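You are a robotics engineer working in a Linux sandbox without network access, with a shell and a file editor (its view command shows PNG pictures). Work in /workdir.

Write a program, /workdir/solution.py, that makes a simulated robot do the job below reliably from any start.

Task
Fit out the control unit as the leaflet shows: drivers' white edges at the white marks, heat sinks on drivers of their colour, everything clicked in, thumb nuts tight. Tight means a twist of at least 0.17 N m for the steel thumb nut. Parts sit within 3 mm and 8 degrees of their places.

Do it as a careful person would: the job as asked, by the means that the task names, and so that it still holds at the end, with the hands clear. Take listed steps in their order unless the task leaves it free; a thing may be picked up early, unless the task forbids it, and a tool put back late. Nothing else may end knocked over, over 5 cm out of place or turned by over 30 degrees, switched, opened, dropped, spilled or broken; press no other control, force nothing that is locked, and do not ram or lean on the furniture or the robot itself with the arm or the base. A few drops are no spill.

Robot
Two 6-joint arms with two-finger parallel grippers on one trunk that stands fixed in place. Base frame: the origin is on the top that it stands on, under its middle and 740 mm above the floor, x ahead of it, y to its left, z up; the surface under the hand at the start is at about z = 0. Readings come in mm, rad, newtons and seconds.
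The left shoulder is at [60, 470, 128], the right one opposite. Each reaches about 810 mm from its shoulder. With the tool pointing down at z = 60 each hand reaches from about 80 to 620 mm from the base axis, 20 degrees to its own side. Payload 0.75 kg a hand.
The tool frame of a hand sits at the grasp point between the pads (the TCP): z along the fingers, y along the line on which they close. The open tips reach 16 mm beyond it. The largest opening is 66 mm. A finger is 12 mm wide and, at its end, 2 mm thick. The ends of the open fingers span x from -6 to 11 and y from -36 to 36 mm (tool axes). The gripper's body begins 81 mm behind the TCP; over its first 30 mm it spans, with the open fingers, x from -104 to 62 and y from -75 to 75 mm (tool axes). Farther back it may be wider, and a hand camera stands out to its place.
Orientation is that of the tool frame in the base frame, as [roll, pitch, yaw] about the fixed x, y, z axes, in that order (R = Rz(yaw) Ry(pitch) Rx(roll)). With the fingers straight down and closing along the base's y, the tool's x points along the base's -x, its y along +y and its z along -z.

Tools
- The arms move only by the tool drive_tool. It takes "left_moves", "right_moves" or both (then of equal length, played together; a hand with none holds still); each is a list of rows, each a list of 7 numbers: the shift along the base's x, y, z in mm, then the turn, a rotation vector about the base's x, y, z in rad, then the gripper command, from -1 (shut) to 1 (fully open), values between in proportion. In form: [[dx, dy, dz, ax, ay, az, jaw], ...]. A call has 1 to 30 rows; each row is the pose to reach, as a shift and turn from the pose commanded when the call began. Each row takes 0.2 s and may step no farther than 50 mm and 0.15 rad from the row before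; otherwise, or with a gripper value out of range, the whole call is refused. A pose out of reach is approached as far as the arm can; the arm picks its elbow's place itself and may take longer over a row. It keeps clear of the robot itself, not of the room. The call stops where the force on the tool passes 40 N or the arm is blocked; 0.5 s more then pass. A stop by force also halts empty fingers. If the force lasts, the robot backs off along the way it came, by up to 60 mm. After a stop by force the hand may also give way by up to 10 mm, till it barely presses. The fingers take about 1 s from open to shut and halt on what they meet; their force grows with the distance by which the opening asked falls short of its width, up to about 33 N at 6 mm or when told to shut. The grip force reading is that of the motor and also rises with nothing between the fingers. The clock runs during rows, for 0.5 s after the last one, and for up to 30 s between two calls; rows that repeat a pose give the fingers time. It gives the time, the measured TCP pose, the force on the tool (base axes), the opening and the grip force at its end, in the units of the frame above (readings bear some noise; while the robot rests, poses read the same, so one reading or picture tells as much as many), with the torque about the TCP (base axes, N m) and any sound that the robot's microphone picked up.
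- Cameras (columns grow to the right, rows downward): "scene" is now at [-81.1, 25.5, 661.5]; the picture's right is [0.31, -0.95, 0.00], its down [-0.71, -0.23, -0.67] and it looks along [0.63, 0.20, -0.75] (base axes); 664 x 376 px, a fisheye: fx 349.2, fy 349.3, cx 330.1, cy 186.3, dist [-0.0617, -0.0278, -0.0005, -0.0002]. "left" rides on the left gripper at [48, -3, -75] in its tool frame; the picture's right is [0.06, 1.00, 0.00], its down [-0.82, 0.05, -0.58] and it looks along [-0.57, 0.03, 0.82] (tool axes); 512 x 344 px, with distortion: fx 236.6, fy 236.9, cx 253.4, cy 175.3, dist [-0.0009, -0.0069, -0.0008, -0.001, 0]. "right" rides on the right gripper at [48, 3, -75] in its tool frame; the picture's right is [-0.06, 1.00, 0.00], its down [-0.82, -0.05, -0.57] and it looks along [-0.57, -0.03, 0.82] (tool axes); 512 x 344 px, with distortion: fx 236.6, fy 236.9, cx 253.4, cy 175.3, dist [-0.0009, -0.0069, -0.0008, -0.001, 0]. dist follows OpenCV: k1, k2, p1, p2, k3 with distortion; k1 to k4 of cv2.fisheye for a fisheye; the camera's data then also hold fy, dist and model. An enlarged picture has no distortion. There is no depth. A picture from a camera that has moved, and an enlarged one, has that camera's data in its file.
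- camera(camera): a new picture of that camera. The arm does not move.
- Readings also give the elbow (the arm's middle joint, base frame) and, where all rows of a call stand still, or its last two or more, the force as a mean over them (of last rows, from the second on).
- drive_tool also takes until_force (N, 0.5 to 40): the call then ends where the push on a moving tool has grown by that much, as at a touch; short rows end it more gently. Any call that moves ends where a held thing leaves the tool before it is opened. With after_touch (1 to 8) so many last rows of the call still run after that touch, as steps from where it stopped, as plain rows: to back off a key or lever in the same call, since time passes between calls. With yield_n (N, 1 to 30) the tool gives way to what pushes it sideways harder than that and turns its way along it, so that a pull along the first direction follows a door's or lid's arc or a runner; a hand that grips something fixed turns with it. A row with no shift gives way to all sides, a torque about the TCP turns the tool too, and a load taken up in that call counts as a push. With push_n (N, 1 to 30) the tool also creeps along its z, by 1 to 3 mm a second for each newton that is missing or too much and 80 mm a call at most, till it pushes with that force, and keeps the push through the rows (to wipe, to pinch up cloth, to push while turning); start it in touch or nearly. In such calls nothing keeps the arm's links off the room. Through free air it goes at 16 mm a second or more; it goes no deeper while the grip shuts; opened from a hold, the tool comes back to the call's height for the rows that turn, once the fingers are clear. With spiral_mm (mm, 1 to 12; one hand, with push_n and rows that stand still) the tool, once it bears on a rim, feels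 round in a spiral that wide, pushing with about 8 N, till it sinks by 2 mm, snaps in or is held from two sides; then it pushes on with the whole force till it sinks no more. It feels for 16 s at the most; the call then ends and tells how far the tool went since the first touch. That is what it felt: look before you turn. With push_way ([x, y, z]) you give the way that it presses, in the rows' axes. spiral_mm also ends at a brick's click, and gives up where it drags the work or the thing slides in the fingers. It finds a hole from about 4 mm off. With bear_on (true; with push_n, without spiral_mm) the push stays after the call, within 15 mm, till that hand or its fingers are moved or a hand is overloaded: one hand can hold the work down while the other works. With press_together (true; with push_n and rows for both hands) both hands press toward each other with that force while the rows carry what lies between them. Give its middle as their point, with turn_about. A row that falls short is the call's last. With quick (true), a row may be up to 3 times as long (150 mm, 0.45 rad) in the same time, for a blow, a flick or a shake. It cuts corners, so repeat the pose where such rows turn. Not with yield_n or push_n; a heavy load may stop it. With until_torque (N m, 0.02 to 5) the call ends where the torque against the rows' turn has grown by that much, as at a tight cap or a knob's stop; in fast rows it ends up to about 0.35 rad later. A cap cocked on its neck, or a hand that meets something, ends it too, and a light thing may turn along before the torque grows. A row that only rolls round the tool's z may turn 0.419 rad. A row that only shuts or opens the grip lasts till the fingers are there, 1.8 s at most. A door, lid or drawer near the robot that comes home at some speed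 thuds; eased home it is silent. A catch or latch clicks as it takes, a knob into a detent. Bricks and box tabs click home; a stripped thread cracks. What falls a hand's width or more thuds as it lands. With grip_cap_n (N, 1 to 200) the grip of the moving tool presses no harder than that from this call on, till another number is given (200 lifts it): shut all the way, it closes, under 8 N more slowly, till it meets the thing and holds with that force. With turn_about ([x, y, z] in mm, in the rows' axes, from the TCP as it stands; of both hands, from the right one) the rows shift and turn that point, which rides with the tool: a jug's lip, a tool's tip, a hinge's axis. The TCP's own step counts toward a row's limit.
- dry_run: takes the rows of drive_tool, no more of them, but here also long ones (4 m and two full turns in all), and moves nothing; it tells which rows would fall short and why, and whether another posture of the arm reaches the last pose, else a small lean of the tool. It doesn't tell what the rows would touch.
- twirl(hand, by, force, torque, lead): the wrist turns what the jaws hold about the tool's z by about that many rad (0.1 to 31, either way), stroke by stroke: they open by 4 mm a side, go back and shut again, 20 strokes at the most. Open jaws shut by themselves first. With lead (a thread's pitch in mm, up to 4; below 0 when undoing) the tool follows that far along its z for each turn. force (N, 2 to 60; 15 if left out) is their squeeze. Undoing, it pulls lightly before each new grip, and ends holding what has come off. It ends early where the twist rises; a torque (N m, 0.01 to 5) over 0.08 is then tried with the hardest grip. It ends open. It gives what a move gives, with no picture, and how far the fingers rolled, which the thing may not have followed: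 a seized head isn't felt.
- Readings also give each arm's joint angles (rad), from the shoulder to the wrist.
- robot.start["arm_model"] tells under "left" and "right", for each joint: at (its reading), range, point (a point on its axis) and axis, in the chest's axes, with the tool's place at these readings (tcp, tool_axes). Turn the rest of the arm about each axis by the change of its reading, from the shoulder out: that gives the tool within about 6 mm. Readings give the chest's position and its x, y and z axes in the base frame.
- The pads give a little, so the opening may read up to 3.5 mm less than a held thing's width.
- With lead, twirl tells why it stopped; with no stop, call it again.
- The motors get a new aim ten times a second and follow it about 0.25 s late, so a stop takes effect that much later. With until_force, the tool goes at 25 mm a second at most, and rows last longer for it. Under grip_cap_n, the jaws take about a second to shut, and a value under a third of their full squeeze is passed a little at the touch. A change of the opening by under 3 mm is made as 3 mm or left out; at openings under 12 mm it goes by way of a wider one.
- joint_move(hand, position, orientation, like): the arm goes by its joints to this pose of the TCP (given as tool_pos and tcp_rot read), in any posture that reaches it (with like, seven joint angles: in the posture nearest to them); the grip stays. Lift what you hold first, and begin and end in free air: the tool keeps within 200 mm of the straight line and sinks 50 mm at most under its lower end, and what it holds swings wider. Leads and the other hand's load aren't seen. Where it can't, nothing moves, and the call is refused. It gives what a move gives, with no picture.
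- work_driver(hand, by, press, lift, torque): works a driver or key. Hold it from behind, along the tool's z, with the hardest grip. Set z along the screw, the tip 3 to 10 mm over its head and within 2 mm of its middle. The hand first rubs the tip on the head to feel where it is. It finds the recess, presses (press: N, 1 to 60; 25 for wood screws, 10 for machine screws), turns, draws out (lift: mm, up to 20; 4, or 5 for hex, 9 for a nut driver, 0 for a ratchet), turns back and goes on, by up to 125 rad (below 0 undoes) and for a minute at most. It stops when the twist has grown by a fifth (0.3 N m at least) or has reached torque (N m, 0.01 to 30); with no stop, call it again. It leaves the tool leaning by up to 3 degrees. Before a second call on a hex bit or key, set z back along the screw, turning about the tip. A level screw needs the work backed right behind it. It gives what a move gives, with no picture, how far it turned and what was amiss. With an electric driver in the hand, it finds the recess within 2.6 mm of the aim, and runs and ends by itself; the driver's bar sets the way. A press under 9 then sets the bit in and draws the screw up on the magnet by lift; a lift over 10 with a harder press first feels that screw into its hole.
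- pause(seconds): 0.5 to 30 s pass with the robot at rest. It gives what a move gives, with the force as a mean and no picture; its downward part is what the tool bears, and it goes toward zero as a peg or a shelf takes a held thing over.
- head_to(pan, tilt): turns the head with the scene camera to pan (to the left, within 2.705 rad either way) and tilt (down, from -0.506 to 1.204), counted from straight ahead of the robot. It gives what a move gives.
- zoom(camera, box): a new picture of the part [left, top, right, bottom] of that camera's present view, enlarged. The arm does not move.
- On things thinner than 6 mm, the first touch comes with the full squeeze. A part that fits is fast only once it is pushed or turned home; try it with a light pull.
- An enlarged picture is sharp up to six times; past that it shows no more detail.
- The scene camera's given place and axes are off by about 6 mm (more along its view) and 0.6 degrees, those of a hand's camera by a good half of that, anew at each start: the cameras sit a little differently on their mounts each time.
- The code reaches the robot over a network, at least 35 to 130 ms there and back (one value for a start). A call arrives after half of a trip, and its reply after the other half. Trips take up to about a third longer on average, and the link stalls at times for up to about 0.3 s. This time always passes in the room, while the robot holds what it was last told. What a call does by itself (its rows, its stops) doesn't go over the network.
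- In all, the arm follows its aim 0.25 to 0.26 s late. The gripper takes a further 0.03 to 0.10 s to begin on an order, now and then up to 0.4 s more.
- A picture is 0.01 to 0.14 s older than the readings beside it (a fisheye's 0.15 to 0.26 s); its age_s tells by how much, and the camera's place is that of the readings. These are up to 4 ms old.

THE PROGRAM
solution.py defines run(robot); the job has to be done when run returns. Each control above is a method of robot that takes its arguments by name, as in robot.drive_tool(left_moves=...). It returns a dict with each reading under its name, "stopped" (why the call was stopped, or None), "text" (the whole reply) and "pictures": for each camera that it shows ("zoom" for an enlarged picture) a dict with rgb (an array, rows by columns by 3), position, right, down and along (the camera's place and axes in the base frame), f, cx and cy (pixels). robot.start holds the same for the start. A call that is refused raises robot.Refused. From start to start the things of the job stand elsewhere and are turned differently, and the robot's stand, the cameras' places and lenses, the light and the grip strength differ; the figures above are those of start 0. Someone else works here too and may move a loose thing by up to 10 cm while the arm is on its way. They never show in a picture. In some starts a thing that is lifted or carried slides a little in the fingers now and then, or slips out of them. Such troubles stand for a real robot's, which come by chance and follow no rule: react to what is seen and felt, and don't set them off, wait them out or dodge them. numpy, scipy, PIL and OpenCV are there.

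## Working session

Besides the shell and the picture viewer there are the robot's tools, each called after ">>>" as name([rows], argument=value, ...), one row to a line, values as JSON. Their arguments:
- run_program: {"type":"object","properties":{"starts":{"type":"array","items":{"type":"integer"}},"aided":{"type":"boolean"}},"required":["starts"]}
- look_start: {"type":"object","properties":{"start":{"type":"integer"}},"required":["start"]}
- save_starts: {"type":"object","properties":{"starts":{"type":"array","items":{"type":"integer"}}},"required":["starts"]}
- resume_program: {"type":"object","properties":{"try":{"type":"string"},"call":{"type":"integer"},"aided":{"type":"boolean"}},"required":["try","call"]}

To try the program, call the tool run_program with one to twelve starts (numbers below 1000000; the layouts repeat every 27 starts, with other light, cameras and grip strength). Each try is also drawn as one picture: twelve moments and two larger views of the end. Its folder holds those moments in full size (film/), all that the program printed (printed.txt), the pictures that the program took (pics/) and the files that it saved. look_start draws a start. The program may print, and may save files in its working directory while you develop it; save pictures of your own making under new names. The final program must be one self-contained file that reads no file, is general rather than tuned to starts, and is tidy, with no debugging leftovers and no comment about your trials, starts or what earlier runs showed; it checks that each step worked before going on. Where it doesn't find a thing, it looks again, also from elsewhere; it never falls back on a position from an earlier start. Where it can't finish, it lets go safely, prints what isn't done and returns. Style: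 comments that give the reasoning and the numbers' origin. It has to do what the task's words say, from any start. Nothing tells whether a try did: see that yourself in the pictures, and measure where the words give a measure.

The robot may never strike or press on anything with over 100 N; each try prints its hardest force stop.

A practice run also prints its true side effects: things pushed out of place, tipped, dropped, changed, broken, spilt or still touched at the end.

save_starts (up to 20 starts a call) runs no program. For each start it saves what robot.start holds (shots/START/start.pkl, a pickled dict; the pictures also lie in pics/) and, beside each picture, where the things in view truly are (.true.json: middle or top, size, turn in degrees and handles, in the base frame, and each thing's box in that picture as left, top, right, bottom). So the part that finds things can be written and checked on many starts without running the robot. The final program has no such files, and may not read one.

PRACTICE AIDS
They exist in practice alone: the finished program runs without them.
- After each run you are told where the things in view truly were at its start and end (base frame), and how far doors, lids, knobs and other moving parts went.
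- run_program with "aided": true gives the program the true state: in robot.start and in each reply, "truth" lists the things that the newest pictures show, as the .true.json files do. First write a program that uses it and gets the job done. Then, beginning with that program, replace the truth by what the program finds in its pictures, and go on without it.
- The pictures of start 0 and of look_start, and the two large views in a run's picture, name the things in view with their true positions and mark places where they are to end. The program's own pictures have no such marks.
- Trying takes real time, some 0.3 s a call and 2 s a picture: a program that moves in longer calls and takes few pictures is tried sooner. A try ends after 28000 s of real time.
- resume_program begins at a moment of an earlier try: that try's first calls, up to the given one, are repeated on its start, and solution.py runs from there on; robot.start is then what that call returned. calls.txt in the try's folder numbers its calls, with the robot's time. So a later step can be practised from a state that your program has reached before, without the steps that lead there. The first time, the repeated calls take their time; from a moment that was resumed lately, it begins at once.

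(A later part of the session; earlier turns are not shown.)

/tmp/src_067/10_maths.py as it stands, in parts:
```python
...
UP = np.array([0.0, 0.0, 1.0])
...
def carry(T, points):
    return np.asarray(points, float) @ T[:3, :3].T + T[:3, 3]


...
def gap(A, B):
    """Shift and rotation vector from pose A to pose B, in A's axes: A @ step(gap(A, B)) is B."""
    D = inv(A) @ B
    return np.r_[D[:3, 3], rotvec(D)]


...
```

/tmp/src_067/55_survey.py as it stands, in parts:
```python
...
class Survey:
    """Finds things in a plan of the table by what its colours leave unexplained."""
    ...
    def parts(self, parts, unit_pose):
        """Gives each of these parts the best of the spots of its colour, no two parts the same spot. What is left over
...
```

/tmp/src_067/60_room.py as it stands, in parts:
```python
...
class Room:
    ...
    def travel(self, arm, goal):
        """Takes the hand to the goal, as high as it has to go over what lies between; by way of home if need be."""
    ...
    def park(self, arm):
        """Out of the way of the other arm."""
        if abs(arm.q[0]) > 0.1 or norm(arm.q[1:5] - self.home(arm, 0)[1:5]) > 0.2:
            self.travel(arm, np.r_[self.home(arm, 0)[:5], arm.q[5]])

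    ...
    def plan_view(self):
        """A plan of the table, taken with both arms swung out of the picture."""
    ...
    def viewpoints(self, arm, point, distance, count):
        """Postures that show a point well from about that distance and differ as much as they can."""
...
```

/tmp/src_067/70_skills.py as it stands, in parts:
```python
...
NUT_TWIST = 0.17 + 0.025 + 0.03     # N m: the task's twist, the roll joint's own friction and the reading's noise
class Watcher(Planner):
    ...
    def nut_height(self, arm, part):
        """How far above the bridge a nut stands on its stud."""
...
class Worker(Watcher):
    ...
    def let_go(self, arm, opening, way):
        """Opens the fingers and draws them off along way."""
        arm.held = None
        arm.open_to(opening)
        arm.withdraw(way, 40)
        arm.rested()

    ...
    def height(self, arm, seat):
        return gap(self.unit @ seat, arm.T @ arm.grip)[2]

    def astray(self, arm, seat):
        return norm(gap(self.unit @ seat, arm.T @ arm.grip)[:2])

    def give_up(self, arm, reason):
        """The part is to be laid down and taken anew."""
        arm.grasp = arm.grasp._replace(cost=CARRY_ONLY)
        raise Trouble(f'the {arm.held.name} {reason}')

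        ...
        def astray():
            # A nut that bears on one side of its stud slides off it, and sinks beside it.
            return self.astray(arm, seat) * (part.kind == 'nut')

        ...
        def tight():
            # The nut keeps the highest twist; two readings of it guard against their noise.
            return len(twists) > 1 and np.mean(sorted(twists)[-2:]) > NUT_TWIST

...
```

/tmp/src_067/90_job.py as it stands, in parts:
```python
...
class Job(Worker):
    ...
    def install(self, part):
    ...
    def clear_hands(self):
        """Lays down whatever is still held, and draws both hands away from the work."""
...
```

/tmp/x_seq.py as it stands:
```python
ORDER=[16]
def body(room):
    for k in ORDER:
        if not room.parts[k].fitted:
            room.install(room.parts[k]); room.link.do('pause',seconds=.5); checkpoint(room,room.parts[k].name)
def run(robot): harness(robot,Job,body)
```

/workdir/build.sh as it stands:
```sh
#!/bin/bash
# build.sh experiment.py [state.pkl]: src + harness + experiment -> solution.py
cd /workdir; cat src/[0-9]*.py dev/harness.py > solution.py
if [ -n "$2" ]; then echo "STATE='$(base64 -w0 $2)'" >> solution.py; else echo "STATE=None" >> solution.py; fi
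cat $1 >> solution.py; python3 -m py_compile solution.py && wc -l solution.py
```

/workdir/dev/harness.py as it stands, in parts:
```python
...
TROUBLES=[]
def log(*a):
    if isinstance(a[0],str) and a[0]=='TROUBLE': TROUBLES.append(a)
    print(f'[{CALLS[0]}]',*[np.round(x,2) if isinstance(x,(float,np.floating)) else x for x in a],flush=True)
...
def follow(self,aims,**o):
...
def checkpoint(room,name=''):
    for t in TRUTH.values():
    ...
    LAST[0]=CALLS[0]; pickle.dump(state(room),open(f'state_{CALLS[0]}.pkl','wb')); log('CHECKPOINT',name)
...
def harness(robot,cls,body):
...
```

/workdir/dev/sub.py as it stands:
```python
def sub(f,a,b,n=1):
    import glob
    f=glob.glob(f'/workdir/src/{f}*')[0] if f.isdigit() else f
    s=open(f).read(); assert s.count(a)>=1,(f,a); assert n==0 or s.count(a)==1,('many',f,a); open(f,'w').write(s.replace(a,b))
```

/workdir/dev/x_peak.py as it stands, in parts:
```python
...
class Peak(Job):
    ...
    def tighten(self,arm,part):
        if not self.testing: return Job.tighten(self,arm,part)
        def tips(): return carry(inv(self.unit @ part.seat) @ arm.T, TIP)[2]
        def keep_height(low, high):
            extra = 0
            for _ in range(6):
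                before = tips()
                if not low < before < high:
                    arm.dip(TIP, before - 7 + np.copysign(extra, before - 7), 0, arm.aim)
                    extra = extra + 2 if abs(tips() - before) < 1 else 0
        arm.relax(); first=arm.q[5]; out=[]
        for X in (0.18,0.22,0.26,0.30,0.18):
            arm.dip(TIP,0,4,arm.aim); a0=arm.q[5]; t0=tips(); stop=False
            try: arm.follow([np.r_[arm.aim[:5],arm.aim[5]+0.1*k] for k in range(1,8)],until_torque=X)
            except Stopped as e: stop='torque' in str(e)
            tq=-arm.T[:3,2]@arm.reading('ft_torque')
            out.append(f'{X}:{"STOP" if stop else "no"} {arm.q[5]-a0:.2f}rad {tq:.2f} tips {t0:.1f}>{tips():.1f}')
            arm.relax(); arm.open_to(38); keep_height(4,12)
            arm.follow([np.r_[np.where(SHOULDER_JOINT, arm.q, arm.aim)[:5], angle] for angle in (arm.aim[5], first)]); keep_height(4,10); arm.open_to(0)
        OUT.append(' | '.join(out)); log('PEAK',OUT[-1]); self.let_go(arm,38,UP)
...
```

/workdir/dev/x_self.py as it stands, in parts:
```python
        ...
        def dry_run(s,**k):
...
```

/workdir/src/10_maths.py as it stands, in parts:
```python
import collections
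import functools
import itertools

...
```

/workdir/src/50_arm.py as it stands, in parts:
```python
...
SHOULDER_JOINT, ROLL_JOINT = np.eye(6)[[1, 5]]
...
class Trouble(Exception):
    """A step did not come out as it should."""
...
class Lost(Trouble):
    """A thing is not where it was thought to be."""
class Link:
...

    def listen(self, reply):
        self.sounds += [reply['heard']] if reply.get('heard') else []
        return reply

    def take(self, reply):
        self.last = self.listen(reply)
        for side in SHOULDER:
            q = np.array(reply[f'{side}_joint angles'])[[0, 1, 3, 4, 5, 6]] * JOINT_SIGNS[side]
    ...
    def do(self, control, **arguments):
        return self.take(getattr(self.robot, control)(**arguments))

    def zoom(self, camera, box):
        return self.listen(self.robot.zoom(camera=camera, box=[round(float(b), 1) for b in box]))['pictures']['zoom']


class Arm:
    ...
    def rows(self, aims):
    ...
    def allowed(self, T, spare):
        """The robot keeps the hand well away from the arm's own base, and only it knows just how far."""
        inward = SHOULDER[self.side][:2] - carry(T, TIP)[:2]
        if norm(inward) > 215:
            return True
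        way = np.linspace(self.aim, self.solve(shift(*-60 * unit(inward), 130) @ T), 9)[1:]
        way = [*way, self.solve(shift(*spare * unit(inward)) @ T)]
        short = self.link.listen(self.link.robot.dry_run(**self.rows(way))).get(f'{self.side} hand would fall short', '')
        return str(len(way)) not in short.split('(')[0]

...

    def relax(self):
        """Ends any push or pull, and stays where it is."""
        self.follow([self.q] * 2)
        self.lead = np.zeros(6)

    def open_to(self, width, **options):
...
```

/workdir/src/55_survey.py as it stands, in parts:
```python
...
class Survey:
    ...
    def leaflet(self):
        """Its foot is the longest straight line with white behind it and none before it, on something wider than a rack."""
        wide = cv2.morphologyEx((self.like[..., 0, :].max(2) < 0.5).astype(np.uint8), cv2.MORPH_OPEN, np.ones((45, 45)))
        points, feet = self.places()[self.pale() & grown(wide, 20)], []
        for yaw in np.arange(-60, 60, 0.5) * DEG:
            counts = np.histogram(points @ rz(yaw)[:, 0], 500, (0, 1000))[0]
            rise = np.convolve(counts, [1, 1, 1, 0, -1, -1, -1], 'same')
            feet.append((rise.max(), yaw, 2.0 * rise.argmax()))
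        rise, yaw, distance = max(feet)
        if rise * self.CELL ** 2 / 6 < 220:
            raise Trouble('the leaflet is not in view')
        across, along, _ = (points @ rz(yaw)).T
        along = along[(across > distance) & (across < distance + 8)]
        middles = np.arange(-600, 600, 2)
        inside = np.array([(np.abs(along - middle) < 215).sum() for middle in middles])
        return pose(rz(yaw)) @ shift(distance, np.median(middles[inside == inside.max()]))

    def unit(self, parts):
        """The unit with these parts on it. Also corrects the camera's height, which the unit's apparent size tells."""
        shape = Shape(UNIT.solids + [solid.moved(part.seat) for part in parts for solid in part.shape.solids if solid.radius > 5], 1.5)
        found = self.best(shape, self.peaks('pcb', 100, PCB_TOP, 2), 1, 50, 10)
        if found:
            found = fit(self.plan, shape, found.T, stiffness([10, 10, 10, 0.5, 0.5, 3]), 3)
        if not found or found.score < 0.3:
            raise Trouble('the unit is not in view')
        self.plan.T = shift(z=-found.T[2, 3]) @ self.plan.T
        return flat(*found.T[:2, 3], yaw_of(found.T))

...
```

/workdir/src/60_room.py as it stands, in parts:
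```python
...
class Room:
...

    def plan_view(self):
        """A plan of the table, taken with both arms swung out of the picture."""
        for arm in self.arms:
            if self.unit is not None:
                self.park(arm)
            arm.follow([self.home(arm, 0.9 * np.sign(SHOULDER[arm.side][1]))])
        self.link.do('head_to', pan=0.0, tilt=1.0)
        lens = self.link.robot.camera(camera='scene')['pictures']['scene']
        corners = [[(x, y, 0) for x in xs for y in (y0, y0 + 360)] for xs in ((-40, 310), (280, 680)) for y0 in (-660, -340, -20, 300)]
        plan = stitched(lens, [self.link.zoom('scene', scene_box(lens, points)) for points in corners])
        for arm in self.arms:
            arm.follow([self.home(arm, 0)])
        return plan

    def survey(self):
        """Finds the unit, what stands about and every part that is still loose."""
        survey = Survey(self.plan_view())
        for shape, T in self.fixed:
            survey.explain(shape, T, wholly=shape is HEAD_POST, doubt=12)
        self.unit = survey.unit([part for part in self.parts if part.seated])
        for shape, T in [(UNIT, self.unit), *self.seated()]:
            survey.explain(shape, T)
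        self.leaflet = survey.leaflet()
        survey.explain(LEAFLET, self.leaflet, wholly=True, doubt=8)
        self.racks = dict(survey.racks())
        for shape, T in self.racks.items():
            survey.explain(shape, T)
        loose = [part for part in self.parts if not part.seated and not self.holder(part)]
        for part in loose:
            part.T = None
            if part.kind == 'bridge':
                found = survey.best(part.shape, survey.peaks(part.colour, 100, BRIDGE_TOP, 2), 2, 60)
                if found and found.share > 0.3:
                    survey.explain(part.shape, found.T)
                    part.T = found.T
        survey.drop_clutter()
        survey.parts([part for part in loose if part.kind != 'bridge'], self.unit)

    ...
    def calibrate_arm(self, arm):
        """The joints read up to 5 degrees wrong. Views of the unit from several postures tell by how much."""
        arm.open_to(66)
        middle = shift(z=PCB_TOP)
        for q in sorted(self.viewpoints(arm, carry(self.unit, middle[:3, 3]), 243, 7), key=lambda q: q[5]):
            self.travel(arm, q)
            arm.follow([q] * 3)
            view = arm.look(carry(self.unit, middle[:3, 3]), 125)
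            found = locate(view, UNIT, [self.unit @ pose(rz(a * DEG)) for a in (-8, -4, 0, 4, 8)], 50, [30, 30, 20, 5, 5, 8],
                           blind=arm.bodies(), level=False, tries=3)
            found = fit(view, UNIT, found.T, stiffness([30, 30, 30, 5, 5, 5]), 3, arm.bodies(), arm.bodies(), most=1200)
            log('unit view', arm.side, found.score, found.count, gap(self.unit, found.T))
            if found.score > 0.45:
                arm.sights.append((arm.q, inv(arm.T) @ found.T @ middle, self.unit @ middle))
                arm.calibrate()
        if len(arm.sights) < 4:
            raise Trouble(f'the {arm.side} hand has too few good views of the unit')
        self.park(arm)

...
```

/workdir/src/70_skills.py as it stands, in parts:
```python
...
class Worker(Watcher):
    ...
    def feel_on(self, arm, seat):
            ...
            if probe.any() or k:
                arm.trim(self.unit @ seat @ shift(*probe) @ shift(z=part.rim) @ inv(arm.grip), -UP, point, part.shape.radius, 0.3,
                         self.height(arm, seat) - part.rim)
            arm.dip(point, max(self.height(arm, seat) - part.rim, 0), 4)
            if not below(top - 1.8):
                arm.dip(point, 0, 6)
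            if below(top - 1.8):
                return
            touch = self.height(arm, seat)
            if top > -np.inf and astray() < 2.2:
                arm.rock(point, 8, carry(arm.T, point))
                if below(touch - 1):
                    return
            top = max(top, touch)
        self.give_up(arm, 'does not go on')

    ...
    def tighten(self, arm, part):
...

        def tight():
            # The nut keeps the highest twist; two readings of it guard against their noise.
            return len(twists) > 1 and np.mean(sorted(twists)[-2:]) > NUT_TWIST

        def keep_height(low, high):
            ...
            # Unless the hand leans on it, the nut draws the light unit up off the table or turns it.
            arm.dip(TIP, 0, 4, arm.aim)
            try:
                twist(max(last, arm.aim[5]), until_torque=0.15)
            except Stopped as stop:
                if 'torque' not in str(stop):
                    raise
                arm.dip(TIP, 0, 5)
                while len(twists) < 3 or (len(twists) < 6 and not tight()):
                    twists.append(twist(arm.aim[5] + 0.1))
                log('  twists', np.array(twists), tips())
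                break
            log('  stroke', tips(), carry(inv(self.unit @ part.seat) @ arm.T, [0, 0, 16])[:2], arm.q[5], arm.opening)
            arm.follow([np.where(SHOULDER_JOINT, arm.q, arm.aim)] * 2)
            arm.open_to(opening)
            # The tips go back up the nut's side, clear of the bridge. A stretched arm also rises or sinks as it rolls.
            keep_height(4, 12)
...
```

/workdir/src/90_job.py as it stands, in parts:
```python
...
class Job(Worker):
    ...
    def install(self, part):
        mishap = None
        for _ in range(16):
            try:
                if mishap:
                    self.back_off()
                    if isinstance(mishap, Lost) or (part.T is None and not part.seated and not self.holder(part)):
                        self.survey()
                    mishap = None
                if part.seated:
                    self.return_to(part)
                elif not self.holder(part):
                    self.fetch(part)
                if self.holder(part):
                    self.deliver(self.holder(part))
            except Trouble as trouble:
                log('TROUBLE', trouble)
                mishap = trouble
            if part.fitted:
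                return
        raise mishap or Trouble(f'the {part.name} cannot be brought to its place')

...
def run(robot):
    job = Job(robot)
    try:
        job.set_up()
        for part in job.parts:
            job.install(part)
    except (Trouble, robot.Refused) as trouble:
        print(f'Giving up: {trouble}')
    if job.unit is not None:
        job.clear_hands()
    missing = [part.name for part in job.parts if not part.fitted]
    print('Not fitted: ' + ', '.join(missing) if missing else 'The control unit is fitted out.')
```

```bash
cd /workdir; cp -r src /tmp/src_068; cat > /tmp/ed.py <<'EOF'
exec(open('dev/sub.py').read())
# --- nut: never twist back at the end
sub('50', '''    def relax(self):
        """Ends any push or pull, and stays where it is."""
        self.follow([self.q] * 2)
        self.lead = np.zeros(6)
''', '''    def relax(self, but=0):
        """Ends any push or pull, but for that of the joints named, and stays where it is."""
        self.follow([np.where(but, self.aim, self.q)] * 2)
        self.lead = self.lead * but
''')
sub('70', '''        arm.relax()
        self.let_go(arm, opening, UP)
        part.fitted = self.nut_height(arm, part) < 2.5 and tight()''', '''        # The roll keeps its twist till the fingers open: taken back, it might undo the nut a little.
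        arm.relax(but=ROLL_JOINT)
        self.let_go(arm, opening, UP)
        part.fitted = self.nut_height(arm, part) < 2.5 and highest() > NUT_TWIST
        if part.fitted:
            print(f'The {part.name} is tight: the wrist reads {highest():.2f} N m.')''')
sub('70', '''        def tight():
            # The nut keeps the highest twist; two readings of it guard against their noise.
            return len(twists) > 1 and np.mean(sorted(twists)[-2:]) > NUT_TWIST
''', '''        def highest():
            # The nut keeps the highest twist; two readings of it guard against their noise.
            return sum(sorted(twists)[-2:]) / 2
''')
sub('70', "while len(twists) < 3 or (len(twists) < 6 and not tight()):", "while len(twists) < 5 or (len(twists) < 8 and highest() <= NUT_TWIST):")
# --- nut that touches much lower than it should
sub('70', '''            touch = self.height(arm, seat)
            if top > -np.inf and astray() < 2.2:''', '''            touch = self.height(arm, seat)
            # A nut that seems to lie deep in the fingers rather lies off their axis: the camera sees both alike.
            if top == -np.inf and touch < part.rim - 2.7 and part.detours < 4:
                self.give_up(arm, 'is not held as it seems')
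            if top > -np.inf and astray() < 2.2:''')
# --- one door to the robot; a refusal is a trouble like any other
sub('50', '''    def listen(self, reply):
        self.sounds += [reply['heard']] if reply.get('heard') else []
        return reply

    def take(self, reply):
        self.last = self.listen(reply)
''', '''    def ask(self, control, **arguments):
        try:
            reply = getattr(self.robot, control)(**arguments)
        except self.robot.Refused as refusal:
            raise Trouble(f'{control} was refused: {refusal}') from None
        self.sounds += [reply['heard']] if reply.get('heard') else []
        return reply

    def take(self, reply):
        self.last = reply
''')
sub('50', "return self.take(getattr(self.robot, control)(**arguments))", "return self.take(self.ask(control, **arguments))")
sub('50', "return self.listen(self.robot.zoom(camera=camera, box=[round(float(b), 1) for b in box]))['pictures']['zoom']",
          "return self.ask('zoom', camera=camera, box=[round(float(b), 1) for b in box])['pictures']['zoom']")
sub('50', "self.link.listen(self.link.robot.dry_run(**self.rows(way))).get(", "self.link.ask('dry_run', **self.rows(way)).get(")
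sub('60', "self.link.robot.camera(camera='scene')['pictures']['scene']", "self.link.ask('camera', camera='scene')['pictures']['scene']")
sub('90', "except (Trouble, robot.Refused) as trouble:", "except Trouble as trouble:")
# --- look again with the head turned
sub('55', "raise Trouble('the leaflet is not in view')", "raise Lost('the leaflet is not in view')")
sub('55', "raise Trouble('the unit is not in view')", "raise Lost('the unit is not in view')")
sub('60', "    def plan_view(self):", "    def plan_view(self, pan):")
sub('60', '''            if self.unit is not None:
                self.park(arm)''', '''            if self.leaflet is not None:
                self.park(arm)''')
sub('60', "self.link.do('head_to', pan=0.0, tilt=1.0)", "self.link.do('head_to', pan=pan, tilt=1.0)")
sub('60', '''    def survey(self):
        """Finds the unit, what stands about and every part that is still loose."""
        survey = Survey(self.plan_view())
''', '''    def survey(self):
        """Finds the unit, what stands about and every part that is still loose; if need be with the head turned aside."""
        for pan in (0.0, 0.2):
            with contextlib.suppress(Lost):
                return self.take_stock(Survey(self.plan_view(pan)))
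        return self.take_stock(Survey(self.plan_view(-0.2)))

    def take_stock(self, survey):
''')
sub('90', "    if job.unit is not None:\n", "    if job.leaflet is not None:\n")
sub('10', "import collections\n", "import collections\nimport contextlib\n")
# --- more views if too few were good
sub('60', '''        for q in sorted(self.viewpoints(arm, carry(self.unit, middle[:3, 3]), 243, 7), key=lambda q: q[5]):
            self.travel(arm, q)
''', '''        postures = self.viewpoints(arm, carry(self.unit, middle[:3, 3]), 243, 14)
        # Seven views are taken in the order of the wrist's roll; the others only while fewer than four were good.
        for k, q in enumerate(sorted(postures[:7], key=lambda q: q[5]) + postures[7:]):
            if k >= 7 and len(arm.sights) >= 4:
                break
            self.travel(arm, q)
''')
sub('90', '''                log('TROUBLE', trouble)
''', '''                log('TROUBLE', trouble)
                print(f'Amiss: {trouble}.')
''')
EOF
python3 /tmp/ed.py; grep -n "listen\|tight()" src/*.py dev/harness.py; cat seq.sh; cat dev/x_seq.py
```

```text
#!/bin/bash
# seq.sh "order" [state]
cd /workdir; (echo "ORDER=$1"; cat dev/x_seq.py) > /tmp/x_seq.py; ./build.sh /tmp/x_seq.py $2
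def body(room):
    for k in ORDER:
        if not room.parts[k].fitted:
            room.install(room.parts[k]); room.link.do('pause',seconds=.5); checkpoint(room,room.parts[k].name)
def run(robot): harness(robot,Job,body)
```

```bash
cd /workdir; cat > dev/x_last.py <<'EOF'
def body(room):
    u=room.unit
    for pan in (0.2,-0.2):
        try:
            room.take_stock(Survey(room.plan_view(pan))); log('PAN',pan,gap(u,room.unit),sum(p.T is not None for p in room.parts))
        except Trouble as t: log('PAN',pan,'failed',t)
    room.survey()
    for k in (14,15,16):
        room.install(room.parts[k]); room.link.do('pause',seconds=.5); checkpoint(room,room.parts[k].name)
    room.clear_hands(); print('\n'*3+' '*1500); print('REPORT',[p.fitted for p in room.parts[14:17]],TROUBLES)
LIMIT[0]=450
def run(robot): harness(robot,Job,body)
EOF
./build.sh dev/x_last.py
```

```text
2546 solution.py
```

>>> run_program(starts=[56,11,58,45], aided=true)

```text
start 56: the program ran to its end; ended at 870 s after 442 calls; force stops 0; side effects: none; picture: runs/069_start56/film.png
truly, at the start (base frame, mm): control unit middle [371.0, 148.0, 47.0], turned -14.0 degrees; fan bridge middle [567.0, 499.0, 7.0], turned 53.0 degrees; red motor driver middle [64.0, 341.0, 7.0], turned 102.0 degrees; green motor driver middle [182.0, 536.0, 7.0], turned 114.0 degrees; blue motor driver middle [131.0, 299.0, 7.0], turned -99.0 degrees; purple motor driver middle [277.0, 460.0, 9.0], turned 99.0 degrees; red heat sink middle [455.0, 365.0, 7.0], turned 64.0 degrees; blue heat sink middle [333.0, 448.0, 7.0], turned 173.0 degrees; purple heat sink middle [410.0, 406.0, 7.0], turned 2.0 degrees; red blade fuse middle [143.0, 70.0, 3.0], turned 94.0 degrees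; blue blade fuse middle [361.0, -16.0, 3.0], turned -150.0 degrees; yellow blade fuse middle [410.0, -125.0, 3.0], turned 92.0 degrees; relay middle [171.0, -15.0, 7.0], turned -102.0 degrees; green terminal block middle [338.0, -137.0, 6.0], turned 61.0 degrees; orange terminal block middle [422.0, -36.0, 6.0], turned 44.0 degrees; steel thumb nut middle [384.0, -171.0, 7.0], turned 163.0 degrees
truly, at the end (base frame, mm): control unit middle [373.0, 149.0, 47.0], turned -16.0 degrees; fan bridge middle [380.0, 170.0, 82.0], turned -16.0 degrees; red motor driver middle [64.0, 341.0, 7.0], turned 102.0 degrees; green motor driver middle [182.0, 536.0, 7.0], turned 114.0 degrees; blue motor driver middle [131.0, 299.0, 7.0], turned -99.0 degrees; purple motor driver middle [277.0, 460.0, 9.0], turned 99.0 degrees; red heat sink middle [455.0, 365.0, 7.0], turned 64.0 degrees; blue heat sink middle [333.0, 448.0, 7.0], turned 173.0 degrees; purple heat sink middle [410.0, 406.0, 7.0], turned 2.0 degrees; red blade fuse middle [143.0, 70.0, 3.0], turned 94.0 degrees; blue blade fuse middle [361.0, -16.0, 3.0], turned -150.0 degrees; yellow blade fuse middle [410.0, -125.0, 3.0], turned 92.0 degrees; relay middle [171.0, -15.0, 7.0], turned -102.0 degrees; green terminal block middle [338.0, -137.0, 6.0], turned 61.0 degrees; orange terminal block middle [422.0, -36.0, 6.0], turned 44.0 degrees; steel thumb nut middle [288.0, 197.0, 91.0], turned -114.0 degrees
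22.7
[398]   stroke 3.12 [ 2.59 -0.43] 2.2 22.7
[405]   stroke 4.84 [ 2.29 -0.76] 2.2 22.7
[411]   stroke 2.99 [ 1.3  -0.89] 2.2 22.7
[418]   stroke 5.36 [ 2.55 -0.38] 2.2 22.7
[425] STOPPED drive_tool stopped in row 14 (left hand): the torque grew by the amount asked; the commanded pose is now the measured one
[433]   twists [0.21 0.18 0.23 0.17 0.2  0.16 0.26] 1.21
[436]       rested [ 0.12 -4.93 -9.03 -2.94  3.92 17.3 ] 1 [0. 0. 0. 0. 0. 0.]
[437]   unit 0.49 673 [ 2.09  2.28  0.18 -0.11 -0.03 -1.85] z -0.16
[437]   nut height 0.68 [ 0.1   0.38  1.43 -0.    0.   -0.  ]
The steel nut is tight: the wrist reads 0.25 N m.
[438] TRUE steel thumb nut [-99.13  23.71  91.21] yaw -98 tilt 0
[438] CHECKPOINT steel nut
[440]       rested [ 0.31  2.97 -9.07 -3.66  2.06  1.7 ] 2 [ 0. -0. -0. -0.  0.  0.]
[441]       rested [-0.88  1.25 -0.28 -0.01  1.05 -0.89] 8 [0. 0. 0. 0. 0. 0.]
[441]   travel left 1 19 30



                                                                                                                                                                                                                                                                                                                                                                                                                                                                                                                                                                                                                                                                                                                                                                                                                                                                                                                                                                                                                                                                                                                                                                                                                                                                                                                                                                                                                                                                                                                                            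                
REPORT [np.True_, np.True_, np.True_] []
[442] END real 732.28 cpu 77.35 sim 869.4

start 11: the program ran to its end; ended at 1092 s after 587 calls; force stops 0; side effects: none; picture: runs/069_start11/film.png
truly, at the start (base frame, mm): control unit middle [321.0, 12.0, 47.0], turned -3.0 degrees; fan bridge middle [389.0, 268.0, 7.0], turned 97.0 degrees; red motor driver middle [269.0, 238.0, 7.0], turned -149.0 degrees; green motor driver middle [188.0, 415.0, 7.0], turned -166.0 degrees; blue motor driver middle [402.0, 129.0, 7.0], turned 44.0 degrees; purple motor driver middle [142.0, 286.0, 12.0], turned -62.0 degrees; red heat sink middle [320.0, 324.0, 7.0], turned -74.0 degrees; green heat sink middle [460.0, 112.0, 7.0], turned 68.0 degrees; blue heat sink middle [453.0, 310.0, 7.0], turned -167.0 degrees; purple heat sink middle [494.0, 149.0, 7.0], turned -47.0 degrees; red blade fuse middle [400.0, -131.0, 3.0], turned 104.0 degrees; blue blade fuse middle [475.0, -372.0, 3.0], turned 66.0 degrees; yellow blade fuse middle [353.0, -220.0, 3.0], turned -82.0 degrees; relay middle [339.0, -110.0, 7.0], turned 150.0 degrees; green terminal block middle [171.0, -228.0, 6.0], turned 39.0 degrees; orange terminal block middle [333.0, -166.0, 6.0], turned -125.0 degrees
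truly, at the end (base frame, mm): control unit middle [334.0, -48.0, 47.0], turned -34.0 degrees; fan bridge middle [346.0, -30.0, 82.0], turned 146.0 degrees; red motor driver middle [269.0, 238.0, 7.0], turned -149.0 degrees; green motor driver middle [188.0, 415.0, 7.0], turned -166.0 degrees; blue motor driver middle [402.0, 129.0, 7.0], turned 44.0 degrees; purple motor driver middle [142.0, 286.0, 12.0], turned -62.0 degrees; red heat sink middle [320.0, 324.0, 7.0], turned -74.0 degrees; green heat sink middle [460.0, 112.0, 7.0], turned 68.0 degrees; blue heat sink middle [453.0, 310.0, 7.0], turned -167.0 degrees; purple heat sink middle [494.0, 149.0, 7.0], turned -47.0 degrees; red blade fuse middle [393.0, -158.0, 3.0], turned 126.0 degrees; blue blade fuse middle [475.0, -372.0, 3.0], turned 66.0 degrees; yellow blade fuse middle [353.0, -220.0, 3.0], turned -82.0 degrees; relay middle [324.0, -134.0, 7.0], turned 155.0 degrees; green terminal block middle [171.0, -228.0, 6.0], turned 39.0 degrees; orange terminal block middle [332.0, -169.0, 6.0], turned -117.0 degrees
]
[572] STOPPED drive_tool stopped in row 3 (right hand): the torque grew by the amount asked; the commanded pose is now the measured one
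[578]   twists [0.16 0.25 0.33 0.19 0.22] 0.86
[581]       rested [ 1.13 -0.67 -3.97 -5.04  3.62 12.69] 1 [0. 0. 0. 0. 0. 0.]
[582]   unit 0.71 289 [ 0.19  0.01  0.09 -0.08  0.02 -0.01] z -0.17
[582]   nut height 0.59 [-0.23 -0.11  0.92  0.   -0.    0.  ]
The steel nut is tight: the wrist reads 0.29 N m.
[583] CHECKPOINT steel nut
[584]       rested [-0.43  1.28 -8.08  0.03  8.8  -2.43] 5 [-0.64  0.49 -4.    0.02  5.85 -0.94]
[586]       rested [ 0.71 -3.4  -2.4  -3.91  0.7   4.05] 2 [ 0. -0. -0. -0.  0.  0.]
[586]   travel right 1 20 30



                                                                                                                                                                                                                                                                                                                                                                                                                                                                                                                                                                                                                                                                                                                                                                                                                                                                                                                                                                                                                                                                                                                                                                                                                                                                                                                                                                                                                                                                                                                                                            
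REPORT [np.True_, np.True_, np.True_] [('TROUBLE', Lost('the unit is not where it was')), ('TROUBLE', Lost('the unit is not where it was')), ('TROUBLE', Stopped('stopped in row 2 (right hand): the held thing left the tool; the commanded pose is now the measured one'))]
[587] END real 911.34 cpu 103.05 sim 1091.9

start 58: the program ran to its end; ended at 820 s after 451 calls; force stops 0; side effects: none; picture: runs/069_start58/film.png
truly, at the start (base frame, mm): control unit middle [359.0, 49.0, 47.0], turned -89.0 degrees; fan bridge middle [442.0, 309.0, 7.0], turned 73.0 degrees; red motor driver middle [239.0, 243.0, 11.0], turned 54.0 degrees; green motor driver middle [71.0, 272.0, 7.0], turned 160.0 degrees; blue motor driver middle [224.0, 102.0, 7.0], turned -70.0 degrees; purple motor driver middle [166.0, 344.0, 7.0], turned 41.0 degrees; red heat sink middle [348.0, 349.0, 7.0], turned 18.0 degrees; green heat sink middle [459.0, 82.0, 7.0], turned -143.0 degrees; blue heat sink middle [286.0, 411.0, 7.0], turned -99.0 degrees; purple heat sink middle [321.0, 271.0, 7.0], turned 148.0 degrees; red blade fuse middle [150.0, -112.0, 4.0], turned -3.0 degrees; blue blade fuse middle [308.0, -359.0, 3.0], turned 66.0 degrees; yellow blade fuse middle [384.0, -271.0, 3.0], turned -109.0 degrees; relay middle [208.0, -304.0, 7.0], turned -161.0 degrees; green terminal block middle [269.0, -215.0, 6.0], turned 166.0 degrees; orange terminal block middle [415.0, -106.0, 6.0], turned -107.0 degrees
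truly, at the end (base frame, mm): control unit middle [358.0, 48.0, 47.0], turned -91.0 degrees; fan bridge middle [380.0, 48.0, 82.0], turned 89.0 degrees; red motor driver middle [239.0, 243.0, 11.0], turned 54.0 degrees; green motor driver middle [71.0, 272.0, 7.0], turned 160.0 degrees; blue motor driver middle [224.0, 102.0, 7.0], turned -70.0 degrees; purple motor driver middle [166.0, 344.0, 7.0], turned 41.0 degrees; red heat sink middle [348.0, 349.0, 7.0], turned 18.0 degrees; green heat sink middle [459.0, 82.0, 7.0], turned -143.0 degrees; blue heat sink middle [286.0, 411.0, 7.0], turned -99.0 degrees; purple heat sink middle [321.0, 271.0, 7.0], turned 148.0 degrees; red blade fuse middle [150.0, -112.0, 4.0], turned -3.0 degrees; relay middle [208.0, -304.0, 7.0], turned -161.0 degrees; green terminal block middle [269.0, -215.0, 6.0], turned 166.0 degrees; orange terminal block middle [415.0, -106.0, 6.0], turned -107.0 degrees; steel thumb nut middle [381.0, 143.0, 91.0], turned -1.0 degrees; steel thumb nut middle [378.0, -47.0, 91.0], turned -81.0 degrees
n row 3 (right hand): the torque grew by the amount asked; the commanded pose is now the measured one
[441]   twists [0.17 0.26 0.38 0.3  0.19] 4.69
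[444]       rested [  0.7   -2.02 -18.06  -4.05  12.13  20.21] 1 [0. 0. 0. 0. 0. 0.]
[445]   unit 0.79 382 [ 0.21  0.02 -0.02  0.06  0.    0.09] z -0.39
[445]   nut height 0.64 [-0.14 -0.25  1.35  0.   -0.   -0.  ]
The steel nut is tight: the wrist reads 0.34 N m.
[446] CHECKPOINT steel nut
[447]       rested [ 2.73  0.96 -0.71  0.01 -0.24  2.73] 3 [ 0.27  0.01 -0.07 -0.    0.07  0.27]
[449]       rested [ -1.17  -7.86  17.23   0.2  -14.41   5.14] 2 [ 0. -0. -0. -0.  0.  0.]
[449]   travel right 1 21 30



                                                                                                                                                                                                                                                                                                                                                                                                                                                                                                                                                                                                                                                                                                                                                                                                                                                                                                                                                                                                                                                                                                                                                                                                                                                                                                                                                                                                                                                                                                                                                            
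REPORT [np.True_, np.True_, np.True_] [('TROUBLE', Stopped('stopped in row 2 (left hand): the held thing left the tool; the commanded pose is now the measured one')), ('TROUBLE', Stopped('stopped in row 3 (right hand): the held thing left the tool; the commanded pose is now the measured one'))]
[451] END real 713.48 cpu 73.97 sim 820.3

start 45: the program ran to its end; ended at 739 s after 409 calls; force stops 0; side effects: none; picture: runs/069_start45/film.png
truly, at the start (base frame, mm): control unit middle [290.0, 161.0, 47.0], turned -2.0 degrees; fan bridge middle [491.0, 484.0, 7.0], turned 66.0 degrees; red motor driver middle [245.0, 410.0, 8.0], turned -49.0 degrees; green motor driver middle [204.0, 557.0, 7.0], turned 113.0 degrees; blue motor driver middle [150.0, 261.0, 7.0], turned 54.0 degrees; purple motor driver middle [120.0, 348.0, 7.0], turned -127.0 degrees; red heat sink middle [338.0, 411.0, 7.0], turned -111.0 degrees; green heat sink middle [352.0, 284.0, 7.0], turned -117.0 degrees; blue heat sink middle [385.0, 410.0, 7.0], turned -166.0 degrees; purple heat sink middle [380.0, 354.0, 7.0], turned 174.0 degrees; red blade fuse middle [79.0, -100.0, 3.0], turned -147.0 degrees; yellow blade fuse middle [146.0, 96.0, 3.0], turned -50.0 degrees; relay middle [405.0, 43.0, 7.0], turned 137.0 degrees; green terminal block middle [282.0, -147.0, 6.0], turned -25.0 degrees; orange terminal block middle [289.0, 35.0, 6.0], turned -142.0 degrees; steel thumb nut middle [275.0, -30.0, 7.0], turned 66.0 degrees
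truly, at the end (base frame, mm): control unit middle [290.0, 161.0, 47.0], turned -1.0 degrees; fan bridge middle [291.0, 182.0, 82.0], turned -1.0 degrees; red motor driver middle [245.0, 410.0, 8.0], turned -49.0 degrees; green motor driver middle [204.0, 557.0, 7.0], turned 113.0 degrees; blue motor driver middle [150.0, 261.0, 7.0], turned 54.0 degrees; purple motor driver middle [120.0, 348.0, 7.0], turned -127.0 degrees; red heat sink middle [338.0, 411.0, 7.0], turned -111.0 degrees; green heat sink middle [352.0, 284.0, 7.0], turned -117.0 degrees; blue heat sink middle [385.0, 410.0, 7.0], turned -166.0 degrees; purple heat sink middle [380.0, 354.0, 7.0], turned 174.0 degrees; red blade fuse middle [79.0, -100.0, 3.0], turned -147.0 degrees; yellow blade fuse middle [146.0, 96.0, 3.0], turned -50.0 degrees; relay middle [405.0, 43.0, 7.0], turned 137.0 degrees; green terminal block middle [282.0, -147.0, 6.0], turned -25.0 degrees; orange terminal block middle [289.0, 35.0, 6.0], turned -142.0 degrees; steel thumb nut middle [195.0, 185.0, 91.0], turned 145.0 degrees
73]   stroke 4.87 [-0.84  0.67] 2.2 22.7
[380]   stroke 5.25 [-1.2   0.72] 2.2 22.7
[386]   stroke 3.64 [-0.98  0.83] 2.21 22.7
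[394] STOPPED drive_tool stopped in row 12 (left hand): the torque grew by the amount asked; the commanded pose is now the measured one
[400]   twists [0.21 0.28 0.27 0.28 0.2 ] 4.47
[403]       rested [ 1.35 -8.18  5.67 -3.44 -7.42 25.21] 1 [0. 0. 0. 0. 0. 0.]
[404]   unit 0.44 423 [-0.12  0.28  0.59 -0.06  0.02  0.22] z 0.35
[404]   nut height 0.61 [-0.36 -0.07  0.88  0.   -0.   -0.  ]
The steel nut is tight: the wrist reads 0.28 N m.
[405] TRUE steel thumb nut [-94.46  22.36  90.72] yaw 145 tilt 0
[405] CHECKPOINT steel nut
[407]       rested [  0.76   3.71 -11.16  -0.74   9.53   2.6 ] 2 [ 0. -0.  0. -0. -0.  0.]
[408]       rested [-3.17  0.51 -1.52  0.01  4.01 -4.2 ] 5 [0. 0. 0. 0. 0. 0.]
[408]   travel left 1 16 30



                                                                                                                                                                                                                                                                                                                                                                                                                                                                                                                                                                                                                                                                                                                                                                                                                                                                                                                                                                                                                                                                                                                                                                                                                                                                                                                                                                                                                                                                                                                                                            
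REPORT [np.True_, np.True_, np.True_] [('TROUBLE', Lost('the steel nut is not where it was'))]
[409] END real 618.23 cpu 84.33 sim 738.5
```

```bash
cd /workdir; for s in 56 11 58 45; do echo == $s; grep -hE "PAN|TROUBLE|twists|tight|CHECKPOINT" runs/069_start$s/printed.txt | cut -c1-170; done; echo; grep -nE "  unit |TROUBLE|PLAN|STOPPED|HEARD" runs/069_start11/printed.txt | cut -c1-150 | head -60
```

```text
== 56
[80] CHECKPOINT set up
[95] PAN 0.2 [0.44 1.22 0.   0.   0.   0.  ] 18
[109] PAN -0.2 [-0.28 -0.75  0.    0.    0.    0.  ] 18
[159] CHECKPOINT orange bridge
[280]   twists [0.14 0.17 0.25 0.28 0.27] 2.29
The steel nut is tight: the wrist reads 0.28 N m.
[285] CHECKPOINT steel nut
[433]   twists [0.21 0.18 0.23 0.17 0.2  0.16 0.26] 1.21
The steel nut is tight: the wrist reads 0.25 N m.
[438] CHECKPOINT steel nut
== 11
[81] CHECKPOINT set up
[96] PAN 0.2 [ 2.44 -1.24  0.    0.    0.   -0.  ] 18
[110] PAN -0.2 [-1.13  1.06  0.    0.    0.   -0.  ] 18
[166] CHECKPOINT orange bridge
[256]   twists [0.23 0.23 0.22 0.23 0.17] 0.55
The steel nut is tight: the wrist reads 0.23 N m.
[261] CHECKPOINT steel nut
[374] TROUBLE the unit is not where it was
[481] TROUBLE the unit is not where it was
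[528]   twists [0.16 0.2  0.18 0.1  0.16 0.08 0.13 0.15] 5.04
[529] TROUBLE stopped in row 2 (right hand): the held thing left the tool; the commanded pose is now the measured one
[555]   twists [0.19 0.2  0.2  0.18 0.2  0.14 0.19 0.2 ] 4.38
[578]   twists [0.16 0.25 0.33 0.19 0.22] 0.86
The steel nut is tight: the wrist reads 0.29 N m.
[583] CHECKPOINT steel nut
REPORT [np.True_, np.True_, np.True_] [('TROUBLE', Lost('the unit is not where it was')), ('TROUBLE', Lost('the unit is not where it was')), ('TROUBLE', Stopped('stopped 
== 58
[80] CHECKPOINT set up
[95] PAN 0.2 [-1.71 -0.23  0.    0.    0.    0.  ] 18
[109] PAN -0.2 [1.84 0.51 0.   0.   0.   0.  ] 18
[155] CHECKPOINT orange bridge
[278]   twists [ 0.21  0.09  0.08 -0.    0.01  0.04  0.03  0.13] 3.42
[279] TROUBLE stopped in row 2 (left hand): the held thing left the tool; the commanded pose is now the measured one
[299]   twists [0.23 0.33 0.23 0.3  0.25] 3.27
The steel nut is tight: the wrist reads 0.31 N m.
[304] CHECKPOINT steel nut
[360]   twists [0.12 0.18 0.23 0.19 0.17 0.3 ] 0.31
[421] TROUBLE stopped in row 3 (right hand): the held thing left the tool; the commanded pose is now the measured one
[441]   twists [0.17 0.26 0.38 0.3  0.19] 4.69
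The steel nut is tight: the wrist reads 0.34 N m.
[446] CHECKPOINT steel nut
REPORT [np.True_, np.True_, np.True_] [('TROUBLE', Stopped('stopped in row 2 (left hand): the held thing left the tool; the commanded pose is now the measured one')), ('T
== 45
[81] CHECKPOINT set up
[96] PAN 0.2 [ 0.29  0.35  0.    0.    0.   -0.  ] 18
[110] PAN -0.2 [-0.99 -0.33  0.    0.    0.   -0.  ] 18
[157] CHECKPOINT orange bridge
[256]   twists [0.35 0.36 0.41 0.31 0.17] 3.7
The steel nut is tight: the wrist reads 0.38 N m.
[261] CHECKPOINT steel nut
[266] TROUBLE the steel nut is not where it was
[400]   twists [0.21 0.28 0.27 0.28 0.2 ] 4.47
The steel nut is tight: the wrist reads 0.28 N m.
[405] CHECKPOINT steel nut
REPORT [np.True_, np.True_, np.True_] [('TROUBLE', Lost('the steel nut is not where it was'))]

120:[124] PLAN orange bridge 3 left 1 0.0 0.11 left 0.0 0.1
146:[148]   unit 0.87 459 [ 0.16  0.15 -0.36  0.06  0.07 -0.14] z -0.36
157:[153]   unit 0.86 478 [ 0.23 -0.28  0.02 -0.05 -0.03  0.13] z -0.35
171:[165]   unit 0.82 950 [ 0.02  0.25 -0.01 -0.03 -0.   -0.04] z -0.36
175:[166] PLAN steel nut 3 right 1 0.0 0.17 right 0.0 0.02
192:[187]   unit 0.64 321 [-0.04  0.06 -0.09 -0.06 -0.    0.01] z -0.45
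212:[250] STOPPED drive_tool stopped in row 12 (right hand): the torque grew by the amount asked; the commanded pose is now the measured one
215:[260]   unit 0.65 835 [-0.43 -0.3  -0.12 -0.02 -0.1   0.38] z -0.57
219:[261] PLAN steel nut 2 right 1 0.0 0.19 right 0.0 4.07
240:[288] PLAN steel nut 3 left 1 0.0 3.23 left 0.0 0.02
267:[321]   unit 0.61 286 [ 0.43 -0.2   0.39  0.2   0.07 -0.44] z -0.18
276:[327]   unit 0.65 296 [ 0.09  0.26 -0.17 -0.03 -0.01  0.02] z -0.35
285:[333]   unit 0.6 292 [-0.11 -0.39  0.09 -0.01 -0.01  0.04] z -0.27
294:[339]   unit 0.61 338 [-0.11  0.06 -0.09 -0.    0.06 -0.02] z -0.36
311:[374]   unit 0.08 375 [-9.14 -9.57  0.34 -0.05 -0.05 -0.45] z -0.02
312:[374] TROUBLE the unit is not where it was
334:[399]   unit 0.73 283 [ 0.05 -0.2  -0.1  -0.09 -0.03  0.11] z -0.1
337:[401]   unit 0.76 282 [-0.09  0.08 -0.16 -0.04  0.05 -0.03] z -0.26
347:[450]   unit 0.5 801 [ 0.01  0.33  0.13  0.16 -0.03  0.02] z -0.13
351:[455]   unit 0.74 279 [ 0.13 -0.08 -0.22 -0.17 -0.   -0.07] z -0.35
354:[457]   unit 0.73 277 [-0.08 -0.53  0.06  0.04  0.01  0.14] z -0.28
363:[481]   unit 0.1 800 [ -1.63 -11.99   0.2    0.1    0.01  -0.06] z -0.06
364:[481] TROUBLE the unit is not where it was
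386:[506]   unit 0.58 436 [-0.11  0.18 -0.05 -0.01  0.02 -0.08] z -0.05
389:[508]   unit 0.62 362 [-0.17 -0.34 -0.18 -0.07 -0.02  0.11] z -0.23
393:[519] STOPPED drive_tool stopped in row 18 (right hand): the torque grew by the amount asked; the commanded pose is now the measured one
395:[529] STOPPED drive_tool stopped in row 2 (right hand): the held thing left the tool; the commanded pose is now the measured one
396:[529] TROUBLE stopped in row 2 (right hand): the held thing left the tool; the commanded pose is now the measured one
402:[537]   unit 0.71 403 [ 1.83 -3.88  0.23  0.04 -0.   -2.32] z 0.0
405:[539]   unit 0.65 361 [-0.22 -0.09  0.04 -0.03  0.03 -0.07] z 0.05
410:[546] STOPPED drive_tool stopped in row 3 (right hand): the torque grew by the amount asked; the commanded pose is now the measured one
413:[559]   unit 0.69 305 [ 0.24 -0.11 -0.27 -0.03  0.01  0.  ] z -0.23
417:[563]   unit 0.66 389 [-0.16  0.16  0.19  0.1  -0.05  0.03] z -0.04
420:[565]   unit 0.62 359 [ 0.03 -0.05 -0.22 -0.07  0.02  0.1 ] z -0.26
425:[572] STOPPED drive_tool stopped in row 3 (right hand): the torque grew by the amount asked; the commanded pose is now the measured one
428:[582]   unit 0.71 289 [ 0.19  0.01  0.09 -0.08  0.02 -0.01] z -0.17
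439:REPORT [np.True_, np.True_, np.True_] [('TROUBLE', Lost('the unit is not where it was')), ('TROUBLE', Lost('the unit is not where it was')), ('TRO
```

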